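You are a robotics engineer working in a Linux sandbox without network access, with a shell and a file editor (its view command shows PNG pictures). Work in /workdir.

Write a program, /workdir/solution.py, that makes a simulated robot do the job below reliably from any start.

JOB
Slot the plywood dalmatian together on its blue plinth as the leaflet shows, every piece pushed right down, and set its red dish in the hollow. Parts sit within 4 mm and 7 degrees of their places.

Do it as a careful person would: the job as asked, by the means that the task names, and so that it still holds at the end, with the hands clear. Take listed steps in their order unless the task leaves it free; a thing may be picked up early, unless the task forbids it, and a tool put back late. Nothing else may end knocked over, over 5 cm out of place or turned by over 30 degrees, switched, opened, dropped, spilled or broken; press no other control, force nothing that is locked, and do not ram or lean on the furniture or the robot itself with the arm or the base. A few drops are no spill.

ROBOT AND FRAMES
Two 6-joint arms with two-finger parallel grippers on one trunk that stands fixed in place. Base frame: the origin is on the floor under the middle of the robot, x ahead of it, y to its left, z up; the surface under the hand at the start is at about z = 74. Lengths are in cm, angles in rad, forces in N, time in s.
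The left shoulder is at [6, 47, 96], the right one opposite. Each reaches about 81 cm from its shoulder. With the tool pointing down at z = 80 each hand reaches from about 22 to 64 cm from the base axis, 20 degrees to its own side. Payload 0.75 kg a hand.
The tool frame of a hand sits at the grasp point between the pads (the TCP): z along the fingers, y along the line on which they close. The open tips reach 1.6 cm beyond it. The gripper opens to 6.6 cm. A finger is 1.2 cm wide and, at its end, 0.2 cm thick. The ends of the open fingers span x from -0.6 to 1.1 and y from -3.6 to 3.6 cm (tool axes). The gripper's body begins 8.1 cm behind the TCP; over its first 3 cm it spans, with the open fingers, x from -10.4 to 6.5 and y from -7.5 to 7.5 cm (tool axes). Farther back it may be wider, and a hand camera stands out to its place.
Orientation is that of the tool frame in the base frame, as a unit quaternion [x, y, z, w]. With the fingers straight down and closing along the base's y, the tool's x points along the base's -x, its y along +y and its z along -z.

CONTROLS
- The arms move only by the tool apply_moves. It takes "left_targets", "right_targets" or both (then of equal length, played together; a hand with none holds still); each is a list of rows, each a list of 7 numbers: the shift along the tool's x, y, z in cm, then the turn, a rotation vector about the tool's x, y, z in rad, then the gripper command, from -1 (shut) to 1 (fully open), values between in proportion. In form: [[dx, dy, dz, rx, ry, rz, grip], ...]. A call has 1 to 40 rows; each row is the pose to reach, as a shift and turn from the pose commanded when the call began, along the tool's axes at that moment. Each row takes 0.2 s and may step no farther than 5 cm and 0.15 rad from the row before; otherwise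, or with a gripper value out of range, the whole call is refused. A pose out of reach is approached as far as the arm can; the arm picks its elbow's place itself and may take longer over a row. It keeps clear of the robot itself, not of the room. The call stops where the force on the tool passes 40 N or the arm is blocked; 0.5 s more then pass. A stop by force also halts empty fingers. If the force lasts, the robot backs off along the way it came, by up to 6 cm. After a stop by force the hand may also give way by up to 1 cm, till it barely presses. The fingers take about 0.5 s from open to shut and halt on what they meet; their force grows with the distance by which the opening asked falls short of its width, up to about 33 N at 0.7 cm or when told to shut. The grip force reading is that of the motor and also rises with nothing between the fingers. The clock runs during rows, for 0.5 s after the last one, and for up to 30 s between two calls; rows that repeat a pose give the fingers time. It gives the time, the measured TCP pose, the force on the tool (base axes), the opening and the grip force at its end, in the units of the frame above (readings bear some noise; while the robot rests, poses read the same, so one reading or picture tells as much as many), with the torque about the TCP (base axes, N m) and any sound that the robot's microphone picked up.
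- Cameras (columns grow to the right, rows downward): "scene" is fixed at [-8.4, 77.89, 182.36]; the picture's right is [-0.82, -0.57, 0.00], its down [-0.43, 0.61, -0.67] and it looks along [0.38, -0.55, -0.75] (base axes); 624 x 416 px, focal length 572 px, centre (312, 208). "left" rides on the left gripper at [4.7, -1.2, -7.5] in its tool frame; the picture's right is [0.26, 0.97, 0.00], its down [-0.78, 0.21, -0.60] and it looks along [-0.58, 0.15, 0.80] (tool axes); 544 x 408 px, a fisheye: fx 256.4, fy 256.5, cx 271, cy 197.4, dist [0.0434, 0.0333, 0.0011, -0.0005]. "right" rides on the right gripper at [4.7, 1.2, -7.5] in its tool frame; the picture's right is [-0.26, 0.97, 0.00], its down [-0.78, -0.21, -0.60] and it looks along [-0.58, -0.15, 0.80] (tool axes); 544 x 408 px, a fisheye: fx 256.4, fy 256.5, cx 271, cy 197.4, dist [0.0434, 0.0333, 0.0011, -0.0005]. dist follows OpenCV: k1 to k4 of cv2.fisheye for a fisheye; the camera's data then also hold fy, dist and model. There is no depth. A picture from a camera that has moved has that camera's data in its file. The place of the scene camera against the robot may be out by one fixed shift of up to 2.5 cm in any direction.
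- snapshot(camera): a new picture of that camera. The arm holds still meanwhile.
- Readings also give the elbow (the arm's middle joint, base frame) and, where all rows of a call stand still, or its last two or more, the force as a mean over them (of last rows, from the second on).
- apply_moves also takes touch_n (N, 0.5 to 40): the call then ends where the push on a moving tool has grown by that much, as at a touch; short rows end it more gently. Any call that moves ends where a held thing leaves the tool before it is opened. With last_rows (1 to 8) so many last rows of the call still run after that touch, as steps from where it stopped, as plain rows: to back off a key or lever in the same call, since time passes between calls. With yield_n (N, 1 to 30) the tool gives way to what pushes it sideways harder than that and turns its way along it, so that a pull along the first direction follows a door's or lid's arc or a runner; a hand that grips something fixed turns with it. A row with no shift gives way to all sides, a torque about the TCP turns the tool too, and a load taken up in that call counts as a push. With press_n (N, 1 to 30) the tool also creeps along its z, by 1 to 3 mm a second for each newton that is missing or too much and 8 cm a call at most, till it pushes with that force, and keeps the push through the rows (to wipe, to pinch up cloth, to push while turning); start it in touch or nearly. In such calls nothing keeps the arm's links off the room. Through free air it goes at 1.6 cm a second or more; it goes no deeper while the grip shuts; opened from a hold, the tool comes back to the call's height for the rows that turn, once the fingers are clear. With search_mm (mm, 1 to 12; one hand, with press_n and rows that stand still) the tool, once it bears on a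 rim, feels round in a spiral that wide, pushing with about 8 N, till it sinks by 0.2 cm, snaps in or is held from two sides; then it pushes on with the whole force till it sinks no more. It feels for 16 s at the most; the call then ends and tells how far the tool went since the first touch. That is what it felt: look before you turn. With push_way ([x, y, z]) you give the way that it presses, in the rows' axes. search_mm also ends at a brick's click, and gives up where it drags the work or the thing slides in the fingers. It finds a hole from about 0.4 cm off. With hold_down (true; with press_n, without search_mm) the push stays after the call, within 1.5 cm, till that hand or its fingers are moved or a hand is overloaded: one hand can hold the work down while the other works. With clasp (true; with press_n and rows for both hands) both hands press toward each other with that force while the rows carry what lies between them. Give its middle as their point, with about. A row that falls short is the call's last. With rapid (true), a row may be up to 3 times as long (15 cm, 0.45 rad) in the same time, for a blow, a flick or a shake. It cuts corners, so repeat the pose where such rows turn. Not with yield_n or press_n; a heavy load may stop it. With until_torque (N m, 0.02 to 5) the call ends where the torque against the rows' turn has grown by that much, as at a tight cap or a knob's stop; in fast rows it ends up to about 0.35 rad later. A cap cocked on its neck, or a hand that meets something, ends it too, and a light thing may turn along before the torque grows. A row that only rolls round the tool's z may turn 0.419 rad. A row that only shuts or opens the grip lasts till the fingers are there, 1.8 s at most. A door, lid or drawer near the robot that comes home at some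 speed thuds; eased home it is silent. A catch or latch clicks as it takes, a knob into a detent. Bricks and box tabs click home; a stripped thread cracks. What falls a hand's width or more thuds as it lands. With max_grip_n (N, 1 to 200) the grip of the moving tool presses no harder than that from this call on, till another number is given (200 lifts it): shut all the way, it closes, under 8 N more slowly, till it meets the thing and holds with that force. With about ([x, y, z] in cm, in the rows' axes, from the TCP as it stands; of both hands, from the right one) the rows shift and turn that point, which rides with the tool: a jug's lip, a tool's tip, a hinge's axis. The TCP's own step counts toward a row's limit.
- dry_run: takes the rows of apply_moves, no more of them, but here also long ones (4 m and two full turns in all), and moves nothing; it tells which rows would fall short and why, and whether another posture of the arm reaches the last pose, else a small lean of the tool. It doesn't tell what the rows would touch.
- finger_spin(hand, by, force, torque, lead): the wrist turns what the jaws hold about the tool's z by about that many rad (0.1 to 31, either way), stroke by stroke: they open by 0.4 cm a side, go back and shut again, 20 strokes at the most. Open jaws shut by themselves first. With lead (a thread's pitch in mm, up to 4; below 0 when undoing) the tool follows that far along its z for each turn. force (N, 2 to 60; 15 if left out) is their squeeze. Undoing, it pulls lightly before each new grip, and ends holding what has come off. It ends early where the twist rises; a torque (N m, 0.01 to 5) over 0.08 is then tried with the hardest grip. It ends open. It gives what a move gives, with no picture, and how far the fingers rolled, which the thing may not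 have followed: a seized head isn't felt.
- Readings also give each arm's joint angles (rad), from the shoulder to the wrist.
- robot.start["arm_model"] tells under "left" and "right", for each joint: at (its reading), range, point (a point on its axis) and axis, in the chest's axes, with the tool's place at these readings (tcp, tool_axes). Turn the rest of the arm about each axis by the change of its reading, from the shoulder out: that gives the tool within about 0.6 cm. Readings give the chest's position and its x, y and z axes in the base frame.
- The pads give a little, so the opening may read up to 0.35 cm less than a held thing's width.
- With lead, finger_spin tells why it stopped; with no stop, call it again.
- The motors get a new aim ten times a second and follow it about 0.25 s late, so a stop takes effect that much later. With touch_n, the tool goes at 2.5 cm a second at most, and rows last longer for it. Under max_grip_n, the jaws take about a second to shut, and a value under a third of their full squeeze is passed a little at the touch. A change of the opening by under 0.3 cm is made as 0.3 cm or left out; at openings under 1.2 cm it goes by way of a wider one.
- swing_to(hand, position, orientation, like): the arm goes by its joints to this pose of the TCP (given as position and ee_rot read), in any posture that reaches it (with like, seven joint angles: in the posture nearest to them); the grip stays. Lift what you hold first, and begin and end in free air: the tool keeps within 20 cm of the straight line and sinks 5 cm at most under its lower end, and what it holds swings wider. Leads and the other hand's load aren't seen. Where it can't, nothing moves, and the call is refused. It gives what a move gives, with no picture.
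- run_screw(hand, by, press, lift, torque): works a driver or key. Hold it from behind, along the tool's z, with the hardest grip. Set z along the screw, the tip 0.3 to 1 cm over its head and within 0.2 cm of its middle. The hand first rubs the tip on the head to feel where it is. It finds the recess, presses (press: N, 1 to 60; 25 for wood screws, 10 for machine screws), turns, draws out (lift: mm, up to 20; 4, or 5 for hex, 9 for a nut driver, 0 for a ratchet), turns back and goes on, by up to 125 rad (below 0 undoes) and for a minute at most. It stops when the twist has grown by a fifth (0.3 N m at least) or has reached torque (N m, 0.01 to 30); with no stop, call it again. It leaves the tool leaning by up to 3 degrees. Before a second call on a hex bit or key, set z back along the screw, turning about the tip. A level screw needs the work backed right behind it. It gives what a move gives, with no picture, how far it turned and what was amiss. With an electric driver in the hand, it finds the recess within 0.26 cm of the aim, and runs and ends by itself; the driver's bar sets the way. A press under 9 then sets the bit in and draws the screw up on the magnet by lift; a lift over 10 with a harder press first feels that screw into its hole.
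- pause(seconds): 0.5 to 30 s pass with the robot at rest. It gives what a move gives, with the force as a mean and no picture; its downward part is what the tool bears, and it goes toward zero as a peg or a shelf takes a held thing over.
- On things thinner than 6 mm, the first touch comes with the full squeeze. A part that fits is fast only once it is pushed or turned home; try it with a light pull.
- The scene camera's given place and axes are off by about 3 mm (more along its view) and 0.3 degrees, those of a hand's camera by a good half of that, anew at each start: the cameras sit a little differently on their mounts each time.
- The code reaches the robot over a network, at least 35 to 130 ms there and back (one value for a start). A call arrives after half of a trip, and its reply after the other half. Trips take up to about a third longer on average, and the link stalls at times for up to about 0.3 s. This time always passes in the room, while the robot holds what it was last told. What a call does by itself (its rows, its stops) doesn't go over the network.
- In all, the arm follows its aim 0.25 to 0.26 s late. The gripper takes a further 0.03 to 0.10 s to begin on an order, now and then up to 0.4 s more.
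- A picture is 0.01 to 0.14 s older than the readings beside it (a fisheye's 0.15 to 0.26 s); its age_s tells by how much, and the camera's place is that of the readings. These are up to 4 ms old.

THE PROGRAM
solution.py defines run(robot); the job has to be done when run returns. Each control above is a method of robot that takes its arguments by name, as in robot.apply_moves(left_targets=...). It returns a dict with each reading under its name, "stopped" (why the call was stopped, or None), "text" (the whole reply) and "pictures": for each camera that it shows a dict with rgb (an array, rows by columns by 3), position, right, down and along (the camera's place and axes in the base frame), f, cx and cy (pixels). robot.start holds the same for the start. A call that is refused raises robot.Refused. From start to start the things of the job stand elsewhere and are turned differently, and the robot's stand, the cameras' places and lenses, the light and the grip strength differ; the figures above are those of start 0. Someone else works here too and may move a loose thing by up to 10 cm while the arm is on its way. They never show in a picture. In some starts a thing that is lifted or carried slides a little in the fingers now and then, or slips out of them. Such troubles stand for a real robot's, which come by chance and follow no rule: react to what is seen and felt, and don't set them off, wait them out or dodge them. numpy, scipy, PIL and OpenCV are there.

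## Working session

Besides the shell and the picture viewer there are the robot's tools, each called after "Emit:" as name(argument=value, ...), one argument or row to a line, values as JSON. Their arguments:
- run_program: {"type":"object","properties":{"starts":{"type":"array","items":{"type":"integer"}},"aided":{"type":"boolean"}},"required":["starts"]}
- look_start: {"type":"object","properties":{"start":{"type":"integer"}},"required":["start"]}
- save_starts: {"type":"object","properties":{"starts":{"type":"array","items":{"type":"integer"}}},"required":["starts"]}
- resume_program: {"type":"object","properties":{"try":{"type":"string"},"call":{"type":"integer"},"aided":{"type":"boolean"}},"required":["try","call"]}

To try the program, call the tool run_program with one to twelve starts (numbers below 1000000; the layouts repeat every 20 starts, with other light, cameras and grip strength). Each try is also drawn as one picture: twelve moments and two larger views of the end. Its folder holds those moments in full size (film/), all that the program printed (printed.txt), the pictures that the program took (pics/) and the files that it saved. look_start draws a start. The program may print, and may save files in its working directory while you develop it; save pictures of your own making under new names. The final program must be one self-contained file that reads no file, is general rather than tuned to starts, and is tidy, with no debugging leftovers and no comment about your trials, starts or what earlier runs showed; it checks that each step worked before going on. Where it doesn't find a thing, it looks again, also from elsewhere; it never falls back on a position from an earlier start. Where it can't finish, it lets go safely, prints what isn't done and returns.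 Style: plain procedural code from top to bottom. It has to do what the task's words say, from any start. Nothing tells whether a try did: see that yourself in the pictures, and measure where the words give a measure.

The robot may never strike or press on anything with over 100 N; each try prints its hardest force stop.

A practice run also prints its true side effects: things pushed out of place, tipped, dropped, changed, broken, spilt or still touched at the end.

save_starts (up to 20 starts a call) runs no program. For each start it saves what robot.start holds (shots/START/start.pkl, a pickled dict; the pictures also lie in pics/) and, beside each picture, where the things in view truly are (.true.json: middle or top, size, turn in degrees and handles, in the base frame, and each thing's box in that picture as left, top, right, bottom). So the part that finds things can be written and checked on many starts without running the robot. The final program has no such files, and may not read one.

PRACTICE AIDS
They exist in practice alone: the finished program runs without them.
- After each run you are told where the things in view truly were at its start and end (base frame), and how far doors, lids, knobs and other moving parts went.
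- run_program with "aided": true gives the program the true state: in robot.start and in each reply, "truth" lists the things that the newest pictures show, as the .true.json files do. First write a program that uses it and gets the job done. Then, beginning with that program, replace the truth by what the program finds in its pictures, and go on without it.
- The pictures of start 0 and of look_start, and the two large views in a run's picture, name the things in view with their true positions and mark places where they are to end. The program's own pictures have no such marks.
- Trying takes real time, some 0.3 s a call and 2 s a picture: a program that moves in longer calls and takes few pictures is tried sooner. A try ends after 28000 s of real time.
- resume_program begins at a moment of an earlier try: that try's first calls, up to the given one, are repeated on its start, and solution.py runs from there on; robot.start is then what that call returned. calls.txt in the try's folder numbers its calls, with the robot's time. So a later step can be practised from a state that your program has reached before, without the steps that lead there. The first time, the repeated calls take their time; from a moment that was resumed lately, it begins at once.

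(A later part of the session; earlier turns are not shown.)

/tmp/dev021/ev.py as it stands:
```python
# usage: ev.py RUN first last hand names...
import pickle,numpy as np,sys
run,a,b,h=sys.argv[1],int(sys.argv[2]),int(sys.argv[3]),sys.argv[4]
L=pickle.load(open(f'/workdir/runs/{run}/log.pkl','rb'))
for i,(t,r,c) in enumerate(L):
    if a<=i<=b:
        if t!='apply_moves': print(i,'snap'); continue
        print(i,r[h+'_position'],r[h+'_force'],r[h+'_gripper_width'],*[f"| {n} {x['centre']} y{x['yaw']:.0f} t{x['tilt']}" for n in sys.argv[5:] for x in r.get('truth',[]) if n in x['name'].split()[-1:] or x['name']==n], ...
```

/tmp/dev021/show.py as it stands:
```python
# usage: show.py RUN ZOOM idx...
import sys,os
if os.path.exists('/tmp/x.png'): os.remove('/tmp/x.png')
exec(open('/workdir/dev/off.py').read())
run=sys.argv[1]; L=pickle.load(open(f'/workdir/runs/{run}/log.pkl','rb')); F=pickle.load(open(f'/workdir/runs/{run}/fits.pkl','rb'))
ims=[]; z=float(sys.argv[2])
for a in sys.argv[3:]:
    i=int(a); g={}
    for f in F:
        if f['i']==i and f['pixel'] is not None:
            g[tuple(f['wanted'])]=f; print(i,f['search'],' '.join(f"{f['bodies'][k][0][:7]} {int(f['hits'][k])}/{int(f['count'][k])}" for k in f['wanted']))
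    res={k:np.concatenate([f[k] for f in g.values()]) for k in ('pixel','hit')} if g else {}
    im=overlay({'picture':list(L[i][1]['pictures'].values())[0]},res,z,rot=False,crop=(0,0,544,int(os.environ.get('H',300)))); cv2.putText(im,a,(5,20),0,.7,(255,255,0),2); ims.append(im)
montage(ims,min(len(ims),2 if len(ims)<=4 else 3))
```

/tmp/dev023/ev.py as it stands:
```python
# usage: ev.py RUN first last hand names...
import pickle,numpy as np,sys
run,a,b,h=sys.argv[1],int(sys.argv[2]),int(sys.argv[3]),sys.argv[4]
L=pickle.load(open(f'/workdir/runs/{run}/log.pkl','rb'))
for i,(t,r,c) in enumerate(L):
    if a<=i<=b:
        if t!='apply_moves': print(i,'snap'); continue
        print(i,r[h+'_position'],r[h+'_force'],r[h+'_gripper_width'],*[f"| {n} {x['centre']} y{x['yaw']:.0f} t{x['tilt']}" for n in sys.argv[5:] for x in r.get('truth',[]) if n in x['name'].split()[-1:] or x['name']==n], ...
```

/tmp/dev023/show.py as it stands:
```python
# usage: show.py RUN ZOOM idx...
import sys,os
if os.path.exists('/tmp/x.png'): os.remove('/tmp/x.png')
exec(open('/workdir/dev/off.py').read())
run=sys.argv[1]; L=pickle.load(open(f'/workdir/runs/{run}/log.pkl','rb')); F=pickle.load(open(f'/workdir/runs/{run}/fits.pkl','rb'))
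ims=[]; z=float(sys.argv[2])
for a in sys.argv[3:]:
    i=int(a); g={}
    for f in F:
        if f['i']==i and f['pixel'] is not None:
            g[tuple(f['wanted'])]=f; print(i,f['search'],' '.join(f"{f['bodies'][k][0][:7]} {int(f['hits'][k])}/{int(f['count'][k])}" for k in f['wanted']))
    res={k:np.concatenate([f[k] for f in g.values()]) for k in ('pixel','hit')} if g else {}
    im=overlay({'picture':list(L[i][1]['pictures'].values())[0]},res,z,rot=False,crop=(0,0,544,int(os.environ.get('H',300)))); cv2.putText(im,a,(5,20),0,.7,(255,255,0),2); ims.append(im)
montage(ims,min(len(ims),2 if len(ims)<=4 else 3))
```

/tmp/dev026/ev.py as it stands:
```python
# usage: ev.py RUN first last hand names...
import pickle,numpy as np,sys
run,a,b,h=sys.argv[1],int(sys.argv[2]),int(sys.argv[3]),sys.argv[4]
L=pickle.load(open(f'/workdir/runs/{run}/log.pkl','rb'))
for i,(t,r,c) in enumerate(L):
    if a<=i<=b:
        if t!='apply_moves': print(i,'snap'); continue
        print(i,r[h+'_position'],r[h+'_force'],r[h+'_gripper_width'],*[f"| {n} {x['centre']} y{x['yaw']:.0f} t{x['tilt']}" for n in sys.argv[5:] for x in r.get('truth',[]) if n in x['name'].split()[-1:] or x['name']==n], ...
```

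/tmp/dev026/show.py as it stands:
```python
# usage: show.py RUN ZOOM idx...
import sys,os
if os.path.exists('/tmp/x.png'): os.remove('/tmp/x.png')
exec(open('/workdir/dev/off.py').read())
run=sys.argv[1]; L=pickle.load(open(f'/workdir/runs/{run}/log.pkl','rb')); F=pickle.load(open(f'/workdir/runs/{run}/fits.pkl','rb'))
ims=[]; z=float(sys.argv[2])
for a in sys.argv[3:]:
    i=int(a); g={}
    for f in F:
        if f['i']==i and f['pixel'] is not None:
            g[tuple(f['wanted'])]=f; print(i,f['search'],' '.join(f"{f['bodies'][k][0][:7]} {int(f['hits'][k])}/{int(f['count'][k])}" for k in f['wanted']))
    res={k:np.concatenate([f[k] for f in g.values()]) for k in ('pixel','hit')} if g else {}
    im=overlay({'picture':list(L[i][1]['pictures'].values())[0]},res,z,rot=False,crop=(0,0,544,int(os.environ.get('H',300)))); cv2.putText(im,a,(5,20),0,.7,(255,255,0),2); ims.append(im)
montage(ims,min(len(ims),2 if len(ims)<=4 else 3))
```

```bash
cd /workdir; python3 dev/ev.py 026_start18 526 563 left ears head | cut -c1-230; H=408 python3 dev/show.py 026_start18 1.3 532 534 543 547
```

```text
526 [23.63, -0.44, 98.58] [-0.1, -1.8, 2.4] 0.31 | ears [24.2, -1.7, 96.8] y95 t1 | head [22.8, -1.8, 92.5] y5 t0 
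527 [23.66, -0.38, 98.03] [-0.1, -1.2, 1.7] 0.31 | ears [24.3, -1.7, 96.2] y95 t1 | head [22.8, -1.8, 92.5] y5 t0 
528 snap
529 [23.63, -0.26, 97.24] [-0.2, -0.7, 2.8] 0.31 | ears [24.3, -1.5, 95.4] y95 t1 | head [22.8, -1.8, 92.5] y5 t0 
530 [23.76, -0.55, 97.11] [-1.0, -0.2, 5.4] 0.31 | ears [24.4, -1.9, 95.3] y95 t1 | head [22.9, -2.1, 92.4] y5 t4 
531 [23.83, -0.67, 97.03] [-1.5, 0.0, 7.0] 0.31 | ears [24.4, -2.0, 95.3] y95 t2 | head [23.0, -2.1, 92.4] y5 t7 
532 snap
533 [23.89, -0.57, 98.59] [1.3, -1.8, 6.9] 0.31 | ears [24.5, -1.9, 96.8] y95 t2 | head [22.9, -2.3, 92.4] y6 t9 
534 snap
535 [23.72, -1.33, 98.47] [0.8, -2.2, 6.0] 0.31 | ears [24.4, -2.6, 96.7] y94 t2 | head [22.8, -2.8, 92.3] y6 t14 
536 [23.79, -1.26, 98.4] [-0.6, -1.2, 6.7] 0.31 | ears [24.4, -2.6, 96.7] y95 t3 | head [22.8, -2.8, 92.3] y7 t14 
537 [24.01, -1.12, 98.37] [-0.2, -3.0, 8.3] 0.31 | ears [24.7, -2.4, 96.7] y95 t5 | head [23.0, -2.7, 92.3] y8 t14 
538 [23.66, -1.18, 98.29] [-0.2, -2.6, 7.8] 0.31 | ears [24.3, -2.5, 96.6] y94 t5 | head [22.7, -2.8, 92.2] y8 t15 
539 [23.71, -1.22, 97.56] [-0.7, -2.1, 6.5] 0.31 | ears [24.3, -2.6, 96.3] y94 t19 | head [22.7, -3.0, 92.2] y8 t19 
540 [23.7, -1.0, 96.62] [-0.4, -1.5, 5.9] 0.31 | ears [24.3, -2.4, 95.7] y94 t29 | head [22.6, -3.3, 92.1] y8 t22 
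541 [23.68, -1.04, 96.19] [-0.8, -1.8, 7.2] 0.31 | ears [24.3, -2.4, 95.5] y94 t35 | head [22.6, -3.3, 92.1] y8 t22 
542 [23.69, -0.97, 95.56] [-1.0, -1.9, 5.7] 0.31 | ears [24.3, -2.3, 95.2] y94 t46 | head [22.6, -3.3, 92.1] y8 t22 
543 snap
544 [23.82, -0.55, 102.21] [-0.6, -0.5, -3.8] 0.31 | ears [24.5, -1.8, 101.8] y95 t45 | head [22.8, -1.8, 92.5] y6 t0 
545 snap
546 [24.06, -0.45, 100.53] [-0.1, -1.5, 2.8] 0.31 | ears [24.7, -1.8, 100.2] y96 t46 | head [22.8, -1.8, 92.5] y6 t0 
547 snap
548 [23.74, -0.5, 99.16] [1.0, -0.9, 1.3] 0.31 | ears [24.4, -1.8, 98.8] y96 t46 | head [22.8, -1.8, 92.5] y6 t0 
549 snap
550 [23.7, -0.41, 98.65] [0.0, -0.7, 2.9] 0.31 | ears [24.4, -1.7, 98.3] y96 t46 | head [22.8, -1.8, 92.5] y6 t0 
551 [23.71, -0.29, 97.89] [0.5, -1.3, 2.5] 0.31 | ears [24.3, -1.6, 97.5] y96 t45 | head [22.8, -1.8, 92.5] y6 t0 
552 snap
553 [23.62, -0.36, 97.81] [0.1, 0.3, 1.5] 0.31 | ears [24.2, -1.7, 97.5] y95 t45 | head [22.7, -1.8, 92.5] y6 t0 
554 [23.77, -0.34, 97.37] [-0.9, -1.3, 2.2] 0.31 | ears [24.4, -1.7, 97.0] y95 t45 | head [22.8, -2.0, 92.5] y6 t3 
555 [23.77, -0.21, 96.73] [0.6, -1.0, 1.6] 0.31 | ears [24.4, -1.5, 96.4] y95 t45 | head [22.9, -1.9, 92.5] y6 t1 
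556 [23.8, -0.2, 96.22] [0.6, -0.6, 2.0] 0.31 | ears [24.4, -1.5, 95.9] y95 t45 | head [22.9, -1.9, 92.5] y6 t2 
557 [23.72, -0.22, 95.64] [0.6, -0.7, 2.7] 0.31 | ears [24.3, -1.5, 95.3] y95 t45 | head [22.9, -2.3, 92.5] y5 t7 
558 snap
559 [23.67, -0.37, 95.72] [-2.2, 6.8, -1.3] 0.31 | ears [24.3, -1.7, 95.4] y95 t45 | head [22.8, -2.4, 92.5] y5 t8 
560 [23.69, -0.44, 95.74] [-1.8, 6.5, -0.6] 0.31 | ears [24.3, -1.8, 95.4] y95 t45 | head [22.8, -2.4, 92.5] y5 t8 
561 [23.74, -0.54, 95.79] [-0.5, 2.6, -0.1] 2.01 | ears [21.2, 25.5, 77.2] y96 t5 | head [22.8, -2.1, 92.5] y5 t4 
562 [23.59, -0.57, 100.04] [1.1, 0.3, -3.6] 2.01 | ears [21.2, 25.2, 76.1] y96 t0 | head [22.8, -2.1, 92.5] y5 t4 
563 snap
532 False ears 34/41
532 False ears 34/40
534 False ears 38/45
534 False ears 38/45
534 False plinth 77/84 hind le 138/148 front l 94/98 rump 35/62 large r 160/163 small r 87/92 large r 165/169 large r 138/146 small r 94/95 backbon 225/233 head 53/183 tail 20/63 collar 60/68 bone 12/33 dish 51/61
534 True head 87/177
534 True head 145/154
534 True tail 53/64
543 False ears 8/27
543 False ears 7/27
543 True ears 8/27
543 True ears 5/26
543 False plinth 68/107 hind le 128/146 front l 123/134 rump 19/56 large r 175/179 small r 88/94 large r 179/184 large r 153/159 small r 96/100 backbon 221/235 head 20/78 tail 33/71 collar 14/62 bone 5/31 dish 57/65
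543 True rump 49/57
543 True head 39/81
543 True head 53/68
543 True collar 50/64
547 False ears 7/47
547 False ears 5/44
547 True ears 7/45
547 True ears 3/44
547 False plinth 57/84 hind le 131/147 front l 74/82 rump 70/81 large r 132/134 small r 94/100 large r 150/157 large r 140/146 small r 100/101 backbon 219/244 head 9/189 tail 53/60 collar 45/62 bone 13/32 dish 31/37
547 True head 59/180
547 True head 183/194
```

```bash
cd /workdir; cat dev/p3_parts.py dev/p4_motion.py dev/p2_arm.py
```

```text
# ---------------------------------------------------------------- the kit

def pairs(text):
    return [tuple(float(x) for x in pair.split(',')) for pair in text.split()]


def mirrored(text):
    """A symmetric outline from its right half."""
    half = pairs(text)
    return half + [(-u, v) for u, v in reversed(half) if u > 0]


def slot(u, mouth, floor):
    """A chamfered slot in an outline that runs anticlockwise."""
    s = np.sign(floor - mouth)
    return [(u - 0.36 * s, mouth), (u - 0.215 * s, mouth + 0.28 * s), (u - 0.215 * s, floor),
            (u + 0.215 * s, floor), (u + 0.215 * s, mouth + 0.28 * s), (u + 0.36 * s, mouth)]


def spots(text, colour='spot'):
    """Ellipses, each given by its middle, its two radii and the angle of the first."""
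    return [(circle(0, 0, 1) * (a, b) @ turn('z', angle)[:2, :2].T + (u, v), colour)
            for u, v, a, b, angle in pairs(text)]


def plywood(outline, face='white', marks=()):
    return make_shape(outline, 0.4, face, 'cut', marks)


def dish_shape():
    """A round slab with the rim drawn on it, over a slightly wider foot."""
    top = make_shape(circle(0, 0, 2.15, 32), 2.4, 'dish rim', 'dish', [(circle(0, 0, 1.85, 32), 'dish')], faces=1)
    foot = make_shape(circle(0, 0, 2.28, 32), 0.8, 'dish', 'dish', faces=1)
    return dict(top, feet=[(foot, -0.8)], points=np.r_[top['points'], foot['points'] - (0, 0, 1.6)],
                ways=np.r_[top['ways'], foot['ways']])


SHAPES = {
    'front legs': plywood(mirrored(
        '.95,6.75 1.12,6.65 1.2,6.45 1.2,2.25 .96,1.97 .9,1.83 .9,1.15 1.25,1.15 1.25,.31 1.45,0 2.44,0 2.65,.31 '
        '2.65,1.15 3,1.15 3,1.75 2.86,2.04 2.6,2.28 2.6,7.5 2.7,8 2.7,9.62 2.64,10 2.37,10.5 1.96,10.81 1.41,10.95 '
        '.36,10.95 .215,10.67 .215,9.15'),
        marks=spots('1.9,3.57,.28,.34,166 -1.89,5.15,.33,.39,12 1.69,7.75,.33,.39,122 -1.5,9.13,.42,.49,105')),
    'hind legs': plywood(mirrored(
        '.41,6.75 .61,6.56 .77,5.94 1.06,5.38 1.34,5.09 1.7,4.78 1.7,2.3 1.4,2.01 1.3,1.85 1.3,1.15 1.7,1.15 1.7,.31 '
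        '1.9,0 2.9,0 3.1,.31 3.1,1.15 3.5,1.15 3.5,1.74 3.42,1.97 3.28,2.11 2.9,2.3 2.9,5.63 3.06,6.07 3.22,6.73 '
        '3.29,7.57 3.23,8.38 3.02,9.14 2.71,9.73 2.21,10.19 2.09,10.47 1.95,10.66 1.66,10.87 1.31,10.95 .36,10.95 '
        '.215,10.67 .215,9.15'),
        marks=spots('-2.29,3.75,.29,.34,101 2,6.75,.42,.49,9 -2,8.13,.5,.59,170 1.4,9.54,.33,.39,51')),
    'backbone': plywood(
        pairs('-11,6.4 -10.62,2.37 -9.45,0') + slot(-6, 0, 2) + slot(7.2, 0, 2) + pairs('10.8,0 10.98,2.85 10.78,3')
        + slot(9.4, 3, 1.6) + pairs('7.87,3 7.6,3.9 7.4,4')
        + [p for u in (5, 2.8, 0.6, -1.6, -3.8) for p in slot(u, 4, 2)] + pairs('-5.8,4 -6.54,6.2 -6.7,6.4')
        + slot(-8.4, 6.4, 5),
        marks=spots('-.54,1,.41,.49,63 3.86,1,.41,.49,175 8.35,1.22,.33,.38,129 -4.92,1.2,.41,.49,131 '
                    '-9.21,2,.5,.59,42 1.66,2.6,.33,.39,29 -2.73,2.8,.33,.39,99 6.06,2.82,.33,.39,138 '
                    '-7.42,4.4,.41,.49,97')),
    'large rib': plywood(mirrored(
        '.215,3 .215,.28 .36,0 1.19,0 1.63,.07 2.05,.24 2.35,.46 2.69,.9 2.86,1.35 2.9,1.66 2.9,4.2 2.86,4.63 '
        '2.68,5.14 2.4,5.49 2.05,5.77 1.61,5.95 1.21,6'),
        marks=spots('-1.49,1.61,.33,.39,106 1.8,2.41,.5,.59,144 -.2,4,.25,.29,45 -1.7,4.2,.55,.64,58 1.2,5,.38,.44,7')),
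    'small rib': plywood(mirrored(
        '.215,1.8 .215,.28 .36,0 1.2,.02 1.56,.15 1.74,.29 1.99,.62 2.1,1 2.1,3.3 2.04,3.68 1.81,4.06 1.46,4.31 '
        '1.15,4.4'),
        marks=spots('-1.2,1.41,.37,.44,175 1.09,3.01,.46,.54,164 -.8,3.6,.25,.29,89')),
    'collar': plywood(mirrored(
        '.215,1.2 .215,.28 .36,0 1.2,0 1.78,.17 2,.4 2.17,.72 2.3,1.2 2.3,3.93 2.15,4.49 1.98,4.75 1.71,4.96 1.3,5.1 '
        '.36,5.1 .215,4.82 .215,3.9'), 'red', spots('1.4,2.58,.3,.3,0 -1.4,2.58,.3,.3,0', 'stud')),
    'rump': plywood(mirrored(
        '.215,1.8 .215,.28 .36,0 1.72,0 2.19,.16 2.46,.42 2.59,.74 2.59,2.47 2.47,2.94 1.56,5.08 1.34,5.33 1.07,5.46 '
        '.73,5.5 .36,5.5 .215,5.22 .215,4.4'),
        marks=spots('1.59,1.02,.29,.34,99 -1.4,2.01,.5,.59,128 1.19,3.21,.33,.39,6')),
    'tail': plywood(
        pairs('-1.55,.15 -1.43,0') + slot(-0.47, 0, 1.25)
        + pairs('.95,0 1.09,.1 1.09,2 1.33,2.73 1.48,3.27 1.55,3.98 1.54,4.44 1.39,5.19 1.17,5.69 .77,6.38 .45,6.6 '
                '.24,6.59 .06,6.48 .02,6.27 .33,5.73 .52,5.25 .59,4.68 .5,3.98 .39,3.6 .15,3.1 -.31,2.5 -.63,2.2 '
                '-.93,2.01 -1.49,1.96 -1.55,1.78'),
        marks=spots('.63,3,.34,.4,73 1.04,4.58,.26,.3,166 .45,6.15,.42,.42,0')),
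    'head': plywood(
        pairs('-3.83,4.43 -3.9,4.06 -3.89,3.27 -3.77,2.92 -3.51,2.66 -3.28,2.56 -2.9,2.53 -.95,2.53 -.62,2.32 -.49,2 '
              '-.49,0') + slot(1.92, 0, 1.4)
        + pairs('3.52,0 3.52,3.11 3.59,3.41 3.79,3.77 3.9,4.48 3.78,5.11 3.42,5.74 2.88,6.21 2.18,6.52')
        + slot(1.53, 6.58, 5) + pairs('.5,6.51 -.2,6.2 -.66,5.83 -1.12,5.14 -1.31,4.94 -1.51,4.85')
        + slot(-2.27, 4.84, 4.34) + pairs('-3.21,4.84 -3.46,4.78 -3.69,4.62'),
        marks=spots('1.01,1.64,.42,.5,20 -.88,3.34,.21,.25,120 2.92,3.63,.42,.5,97 -3.6,4.26,.45,.5,153 .03,5.03,.32,.32,0')),
    'bone': plywood(mirrored(
        '.215,1.4 .215,1 .36,.75 1.6,.75 1.65,.3 1.9,.06 2.25,0 2.6,.1 2.9,.4 3,.78 2.9,1.15 2.7,1.45 2.9,1.75 3,2.12 '
        '2.9,2.5 2.6,2.8 2.25,2.9 1.9,2.84 1.65,2.6 1.6,2.15'), 'tan'),
    'ears': plywood(mirrored(
        '.215,1.95 .215,1.07 .36,.8 1.26,.8 1.4,.67 1.68,.26 2,.02 2.6,0 2.79,.11 3,.43 3.13,.87 3.19,1.43 3.13,2.11 '
        '2.98,2.77 2.65,3.49 2.35,3.85 2.06,4.06 1.7,4.1 1.43,4.04 1.14,4.1'), 'black'),
    'dish': dish_shape(),
    'plinth': make_shape(
        rectangle(0, 0, 30, 13), 2.8, 'blue', 'blue side',
        [(rectangle(u, side * v, 0.68, 1.68), 'blue slot') for u, v in ((-6.4, 1.95), (6.8, 2.4)) for side in (1, -1)]
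        + [(circle(-11.17, -3.29, 2.35, 32), 'hollow')], 0.3),
    'rack': make_shape(rectangle(0, 0, 24, 21), 2.4, 'wood', 'wood side', step=0.3)}

UPRIGHT = turn('x', 90)

# Each rack's pieces, with their places (u, v) on it.
RACKS = {
    'left rack': {'hind legs': (-7.2, 8.25), 'front legs': (1.0, 8.25), 'rump': (8.2, 8.25),
                  'large rib a': (-7.15, 0.75), 'small rib a': (0.85, 0.75), 'large rib b': (8.1, 0.75),
                  'ears': (-7.2, -6.75), 'large rib c': (1.05, -6.75), 'small rib b': (8.2, -6.75)},
    'right rack': {'backbone': (0.0, 8.25), 'head': (-6.2, 0.75), 'tail': (2.2, 0.75), 'collar': (8.45, 0.75),
                   'bone': (-6.25, -6.75), 'dish': (5.0, -5.8)}}


def kind_of(name):
    return name[:-2] if 'rib' in name else name.split()[-1] if 'rack' in name else name


def racked(rack, name):
    """A piece's pose on its rack."""
    u, v = RACKS[rack][name]
    return pose((u, v, 1.2)) if name == 'dish' else pose((u, v, 0), UPRIGHT)


# The leaflet's steps. For each piece: its place (u, z) on the plinth and the pieces that it slots into.
STEPS = {
    'dish': (-11.17, 2.0, ()),
    'front legs': (-6.4, 0.25, ()),
    'hind legs': (6.8, 0.25, ()),
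    'backbone': (-0.4, 7.4, ('front legs', 'hind legs')),
    'large rib a': (-4.2, 6.4, ('backbone',)),
    'large rib b': (-2.0, 6.4, ('backbone',)),
    'large rib c': (0.2, 6.4, ('backbone',)),
    'small rib a': (2.4, 7.6, ('backbone',)),
    'small rib b': (4.6, 7.6, ('backbone',)),
    'collar': (-8.8, 11.2, ('backbone',)),
    'rump': (9.0, 7.2, ('backbone',)),
    'tail': (9.47, 10.35, ('rump',)),
    'head': (-10.72, 13.7, ('collar',)),
    'bone': (-12.99, 16.64, ('head',)),
    'ears': (-9.19, 16.75, ('head',))}

# For each kind of piece: the points (u, v) that have to meet their slots, and the heights above its place at
# which it can catch on a rim: first where the two slots' mouths meet, then where a mouth meets a slot's floor.
JOINTS = {
    'dish': ([(2, 0), (0, 2), (-2, 0), (0, -2)], [0.6]), 'front legs': ([(-1.95, 0), (1.95, 0)], [1.15]),
    'hind legs': ([(-2.4, 0), (2.4, 0)], [1.15]), 'backbone': ([(-6, 2), (7.2, 2)], [3.8, 2.0]),
    'large rib': ([(0, 3)], [5.0, 3.0, 2.0]), 'small rib': ([(0, 1.8)], [3.8, 2.0]),
    'collar': ([(0, 1.2)], [2.6, 1.4]), 'rump': ([(0, 1.8)], [3.2, 1.8]), 'tail': ([(-0.47, 1.25)], [2.35, 1.25]),
    'head': ([(1.92, 1.4)], [2.6, 1.4]), 'bone': ([(0, 1.4)], [1.15, 0.65]), 'ears': ([(0, 1.95)], [2.73, 1.58])}
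LENGTHWISE = ('backbone', 'tail', 'head')
HOLLOW_V = -3.29

# Where the fingertips go on each kind of piece: (u, v, the way along u that the wrist leans).
GRIPS = {
    'front legs': [(0.3, 7.8, 1)], 'hind legs': [(0.3, 7.8, 1)], 'large rib': [(1.45, 4.05, 1)],
    'small rib': [(1.35, 2.6, 1)], 'collar': [(1.1, 2.7, 1)], 'rump': [(1.0, 3.1, 1)], 'ears': [(1.5, 2.1, 1)],
    'bone': [(2.0, 1.75, 1)], 'head': [(1.5, 3.7, -1), (2.1, 3.7, 1)], 'tail': [(1.2, 3.3, -1), (0.5, 3.3, 1)],
    'backbone': [(0.2, 1.9, -1), (-2.0, 1.9, -1), (-6.9, 4.0, -1), (-1.2, 1.9, 1), (3.2, 1.9, 1), (5.5, 1.9, 1)]}
FINGERTIP = np.array([0.45, 0.0, 1.65])


def seated(name, way=1):
    """A piece's pose on the plinth; a piece that stands across the dog may face either way."""
    u, z = STEPS[name][:2]
    if name == 'dish':
        return pose((u, HOLLOW_V, z), turn('z', way))
    return pose((u, 0, z), UPRIGHT if name in LENGTHWISE else turn('z', 90 * way) @ UPRIGHT)


def joint_points(name):
    return np.array([(u, v, 0) for u, v in JOINTS[kind_of(name)][0]])


def joint_frame(name):
    return pose(joint_points(name).mean(0))


def hand_for(name):
    return 'left' if name in RACKS['left rack'] else 'right'


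# ---------------------------------------------------------------- moving the soft arms

FULL_OPENING = 6.6
FRICTION_LAG = np.array([5, 12, 5, 3, 3, 5]) * 1e-3
LEAST_MOVE = np.array([1.5, 2, 2, 3, 3, 3]) * 1e-3
JOINT_NOISE = np.array([2, 2.5, 5, 3, 4, 3]) * 1e-3
STIFFNESS = np.array([63, 200, 200, 40, 70, 20]) * 100


def note_readings(reply):
    for hand in HANDS:
        arm = ARMS[hand]
        arm['read'] = pose(reply[hand + '_position'], Rot.from_quat(reply[hand + '_ee_rot']).as_matrix())
        arm['q'] = joints_for(hand, arm['read'])
        arm['opening'], arm['force'] = reply[hand + '_gripper_width'], reply[hand + '_force']


def start_arms(start):
    """Each joint rests off its command by a sag, and by a lag against the way it moved: 'trail' learns both."""
    for hand in HANDS:
        ARMS[hand] = {'grip': FULL_OPENING, 'trail': np.c_[np.zeros(6), FRICTION_LAG], 'residue': np.eye(4),
                      'trail doubt': np.tile(np.diag([8e-3, 2e-3]) ** 2, (6, 1, 1)), 'way': np.zeros(6),
                      'midplane': 0.0}
    note_readings(start)
    for arm in ARMS.values():
        arm['command'] = arm['q'].copy()


def learn_trail(arm, moved, travel):
    arm['trail doubt'] += np.diag([1.2e-2, 2e-3]) ** 2 * min(travel, 0.5) + np.diag([8e-4, 2e-4]) ** 2
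    for j in np.nonzero(moved)[0]:
        h, P = np.array([1, -arm['way'][j]]), arm['trail doubt'][j]
        gain = P @ h / (h @ P @ h + JOINT_NOISE[j] ** 2)
        arm['trail'][j] += gain * (arm['q'][j] - arm['command'][j] - h @ arm['trail'][j])
        P -= np.outer(gain, h @ P)
    arm['trail'][:, 1] = np.clip(arm['trail'][:, 1], 0.6 * FRICTION_LAG, 1.7 * FRICTION_LAG)


def forget_command(arm):
    """After a move that the robot ended in its own way, the command lies somewhere near the readings."""
    arm['command'], arm['trail'][:, 0] = arm['q'].copy(), 0
    arm['trail doubt'][:, 0, 0] += 12e-3 ** 2


def send(robot, hand, commands, **options):
    """Plays these joint commands, split into rows that are short enough. Tells whether they ran to their end."""
    arm = ARMS[hand]
    rows = [arm['command']]
    for q in commands:
        d = gap(chain(hand, rows[-1])[0], chain(hand, q)[0])
        n = int(max(np.linalg.norm(d[:3]) / 4, np.linalg.norm(d[3:]) / 0.12)) + 1
        rows += list(np.linspace(rows[-1], q, n + 1)[1:])
    grip = float(np.clip(2 * arm['grip'] / FULL_OPENING - 1, -1, 1))
    for first in range(1, len(rows), 40):
        base = chain(hand, arm['command'])[0]
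        targets = [gap(base, chain(hand, q)[0]).tolist() + [grip] for q in rows[first:first + 40]]
        reply = robot.apply_moves(**{hand + '_targets': targets}, **options)
        note_readings(reply)
        arm['command'] = rows[first:first + 40][-1]
        if reply['stopped'] or 'as far as' in reply['text']:
            forget_command(arm)
            return False
    return True


def follow(robot, hand, path, free=True, **options):
    """Moves the joints through these readings, leading each joint by its sag and lag."""
    arm = ARMS[hand]
    sag, lag = arm['trail'].T
    begin = last = arm['q']
    commands, slid = [arm['command']], np.zeros(6)
    for q in path:
        moves = np.abs(q - last) > LEAST_MOVE
        way = np.where(moves, np.sign(q - last), arm['way'])
        lead = np.where(moves, way * lag - sag, commands[-1] - last)
        if (way != arm['way']).any():
            commands.append(np.where(way != arm['way'], last + lead, commands[-1]))
        slid = np.where(way == arm['way'], slid, 0) + moves * np.abs(q - last)
        last, arm['way'] = np.where(moves, q, last), way
        commands.append(np.where(moves, q + lead, commands[-1]))
    arrived = send(robot, hand, commands[1:] + commands[-1:], **options)
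    if arrived and free:
        slid = np.minimum(slid, np.abs(arm['q'] - begin) + 0.02 * (len(path) > 1))
        learn_trail(arm, slid > 3e-3, np.abs(arm['q'] - begin)[:3].sum())
    return arrived


def shove(robot, hand, path):
    """Moves the joints through these readings against a load, adding what level force the fingertips need."""
    arm, force = ARMS[hand], np.zeros(2)
    sag, lag = arm['trail'].T
    for q in path + path[-1:] * 2:
        T, points, axes = chain(hand, q)
        lever = np.cross(axes, apply(T, FINGERTIP) - points)[:, :2]
        give = lever / STIFFNESS[:, None]
        arm['way'] = np.where(np.abs(q - arm['q']) > LEAST_MOVE, np.sign(q - arm['q']), arm['way'])
        command = q + arm['way'] * lag - sag + give @ force
        if not send(robot, hand, list(np.linspace(arm['command'], command, 4)[1:]) + [command]):
            return
        miss = apply(T, FINGERTIP) - apply(arm['read'], FINGERTIP)
        force += 0.8 * np.linalg.solve(lever.T @ give + 0.06 * np.eye(2), miss[:2])
        DEBUG('   shove', miss, force, FORCE(hand))
        if np.linalg.norm(force) > 24 or abs(miss[2]) > 1.1 or (q is path[-1] and np.linalg.norm(miss[:2]) < 0.3):
            return


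def set_grip(robot, hand, opening, **options):
    ARMS[hand]['grip'] = opening
    send(robot, hand, [ARMS[hand]['command']], **options)


# ---------------------------------------------------------------- arm kinematics

SHOULDER = {'left': np.array([6.0, 47.0, 96.0]), 'right': np.array([6.0, -47.0, 96.0])}
SENSE = {'left': -1.0, 'right': 1.0}
UPPER_ARM = np.array([5.95, 0.0, 30.0])
UPPER_LENGTH = np.linalg.norm(UPPER_ARM)
FOREARM = 30.0
HAND = 19.98
GREATEST_LEAN = 1.37
DOWN = np.diag([-1.0, 1.0, -1.0])
HAND_BALLS = np.array([(4.8, 0, -8, 1.2)] + [(x, side * y, z, radius) for side in (1, -1) for x, y, z, radius in [
    (0, 3.9, -1.7, 1.3), (0, 3.4, -4.7, 2.7), (0, 4.2, -8.5, 3.3), (-7.9, 2.6, -10.2, 2.2)]])


def chain(hand, q):
    """The tool's pose at these six joint angles, with each joint's point and axis."""
    R, p = np.eye(3), SHOULDER[hand]
    points, axes = [], []
    for angle, axis, link in zip(q, 'zyyzyz', [0, UPPER_ARM, (0, 0, FOREARM), 0, 0, (0, 0, HAND)]):
        way = np.array([0.0, 1.0, 0.0]) if axis == 'y' else np.array([0.0, 0.0, SENSE[hand]])
        points.append(p)
        axes.append(R @ way)
        R = R @ Rot.from_rotvec(way * angle).as_matrix()
        p = p + R @ (np.zeros(3) + link)
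    return pose(p, R), np.array(points), np.array(axes)


def wrist_of(hand, T):
    """The wrist's place from the shoulder, for one pose of the tool or many."""
    return T[..., :3, 3] - HAND * T[..., :3, 2] - SHOULDER[hand]


def spare_stretch(hand, T):
    """How much farther the wrist could go, with the upper arm leaning no more than it may."""
    x, y, z = np.moveaxis(wrist_of(hand, T), -1, 0)
    out = np.hypot(x, y)
    lean = np.minimum(np.arctan2(out, z), GREATEST_LEAN)
    return FOREARM - np.hypot(out - UPPER_LENGTH * np.sin(lean), z - UPPER_LENGTH * np.cos(lean))


def off_body(T):
    """The hand's distance from the robot's platform and from the feet of its arms."""
    x, y, z = np.moveaxis(T[..., :3, :] @ np.c_[HAND_BALLS[:, :3], np.ones(len(HAND_BALLS))].T, -2, 0)
    platform = np.maximum(x - 17.8, 0) ** 2 + np.maximum(z - 82.6, 0) ** 2
    feet = np.maximum(np.hypot(x - 6, np.abs(y) - 47) - 9.5, 0) ** 2 + np.maximum(z - 104, 0) ** 2
    return (np.sqrt(np.minimum(platform, feet)) - HAND_BALLS[:, 3]).min(-1)


def spare_room(hand, T):
    return np.minimum(spare_stretch(hand, T), 4 * (off_body(T) - 1.2))


def joints_for(hand, T):
    """Joint angles with the elbow up; a pose too far off gives those of the straight arm."""
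    x, y, z = np.moveaxis(wrist_of(hand, T), -1, 0)
    offset = np.arctan2(UPPER_ARM[0], UPPER_ARM[2])
    cosine = (x * x + y * y + z * z - UPPER_LENGTH ** 2 - FOREARM ** 2) / (2 * UPPER_LENGTH * FOREARM)
    bend, swing = np.arccos(np.clip(cosine, -1, 1)), np.arctan2(y, x)
    lift = np.arctan2(np.hypot(x, y), z) - np.arctan2(FOREARM * np.sin(bend), UPPER_LENGTH + FOREARM * np.cos(bend))
    a, b, c = np.moveaxis(T[..., :3, :3], (-2, -1), (0, 1))
    a, b = np.cos(swing) * a + np.sin(swing) * b, np.cos(swing) * b - np.sin(swing) * a
    a, c = np.cos(lift + bend) * a - np.sin(lift + bend) * c, np.cos(lift + bend) * c + np.sin(lift + bend) * a
    s = SENSE[hand]
    return np.stack([s * swing, lift - offset, bend + offset, s * np.arctan2(b[2], a[2]),
                     np.arccos(np.clip(c[2], -1, 1)), s * np.arctan2(c[1], -c[0])], -1)


def leaning(position, bearing, tilt):
    """A tool pose that points down, with the camera toward the bearing and the wrist tilted that way (degrees)."""
    return pose(position, turn('z', bearing - 180) @ turn('y', -tilt) @ DOWN)


def bearing_of(way):
    return np.degrees(np.arctan2(way[1], way[0]))
```

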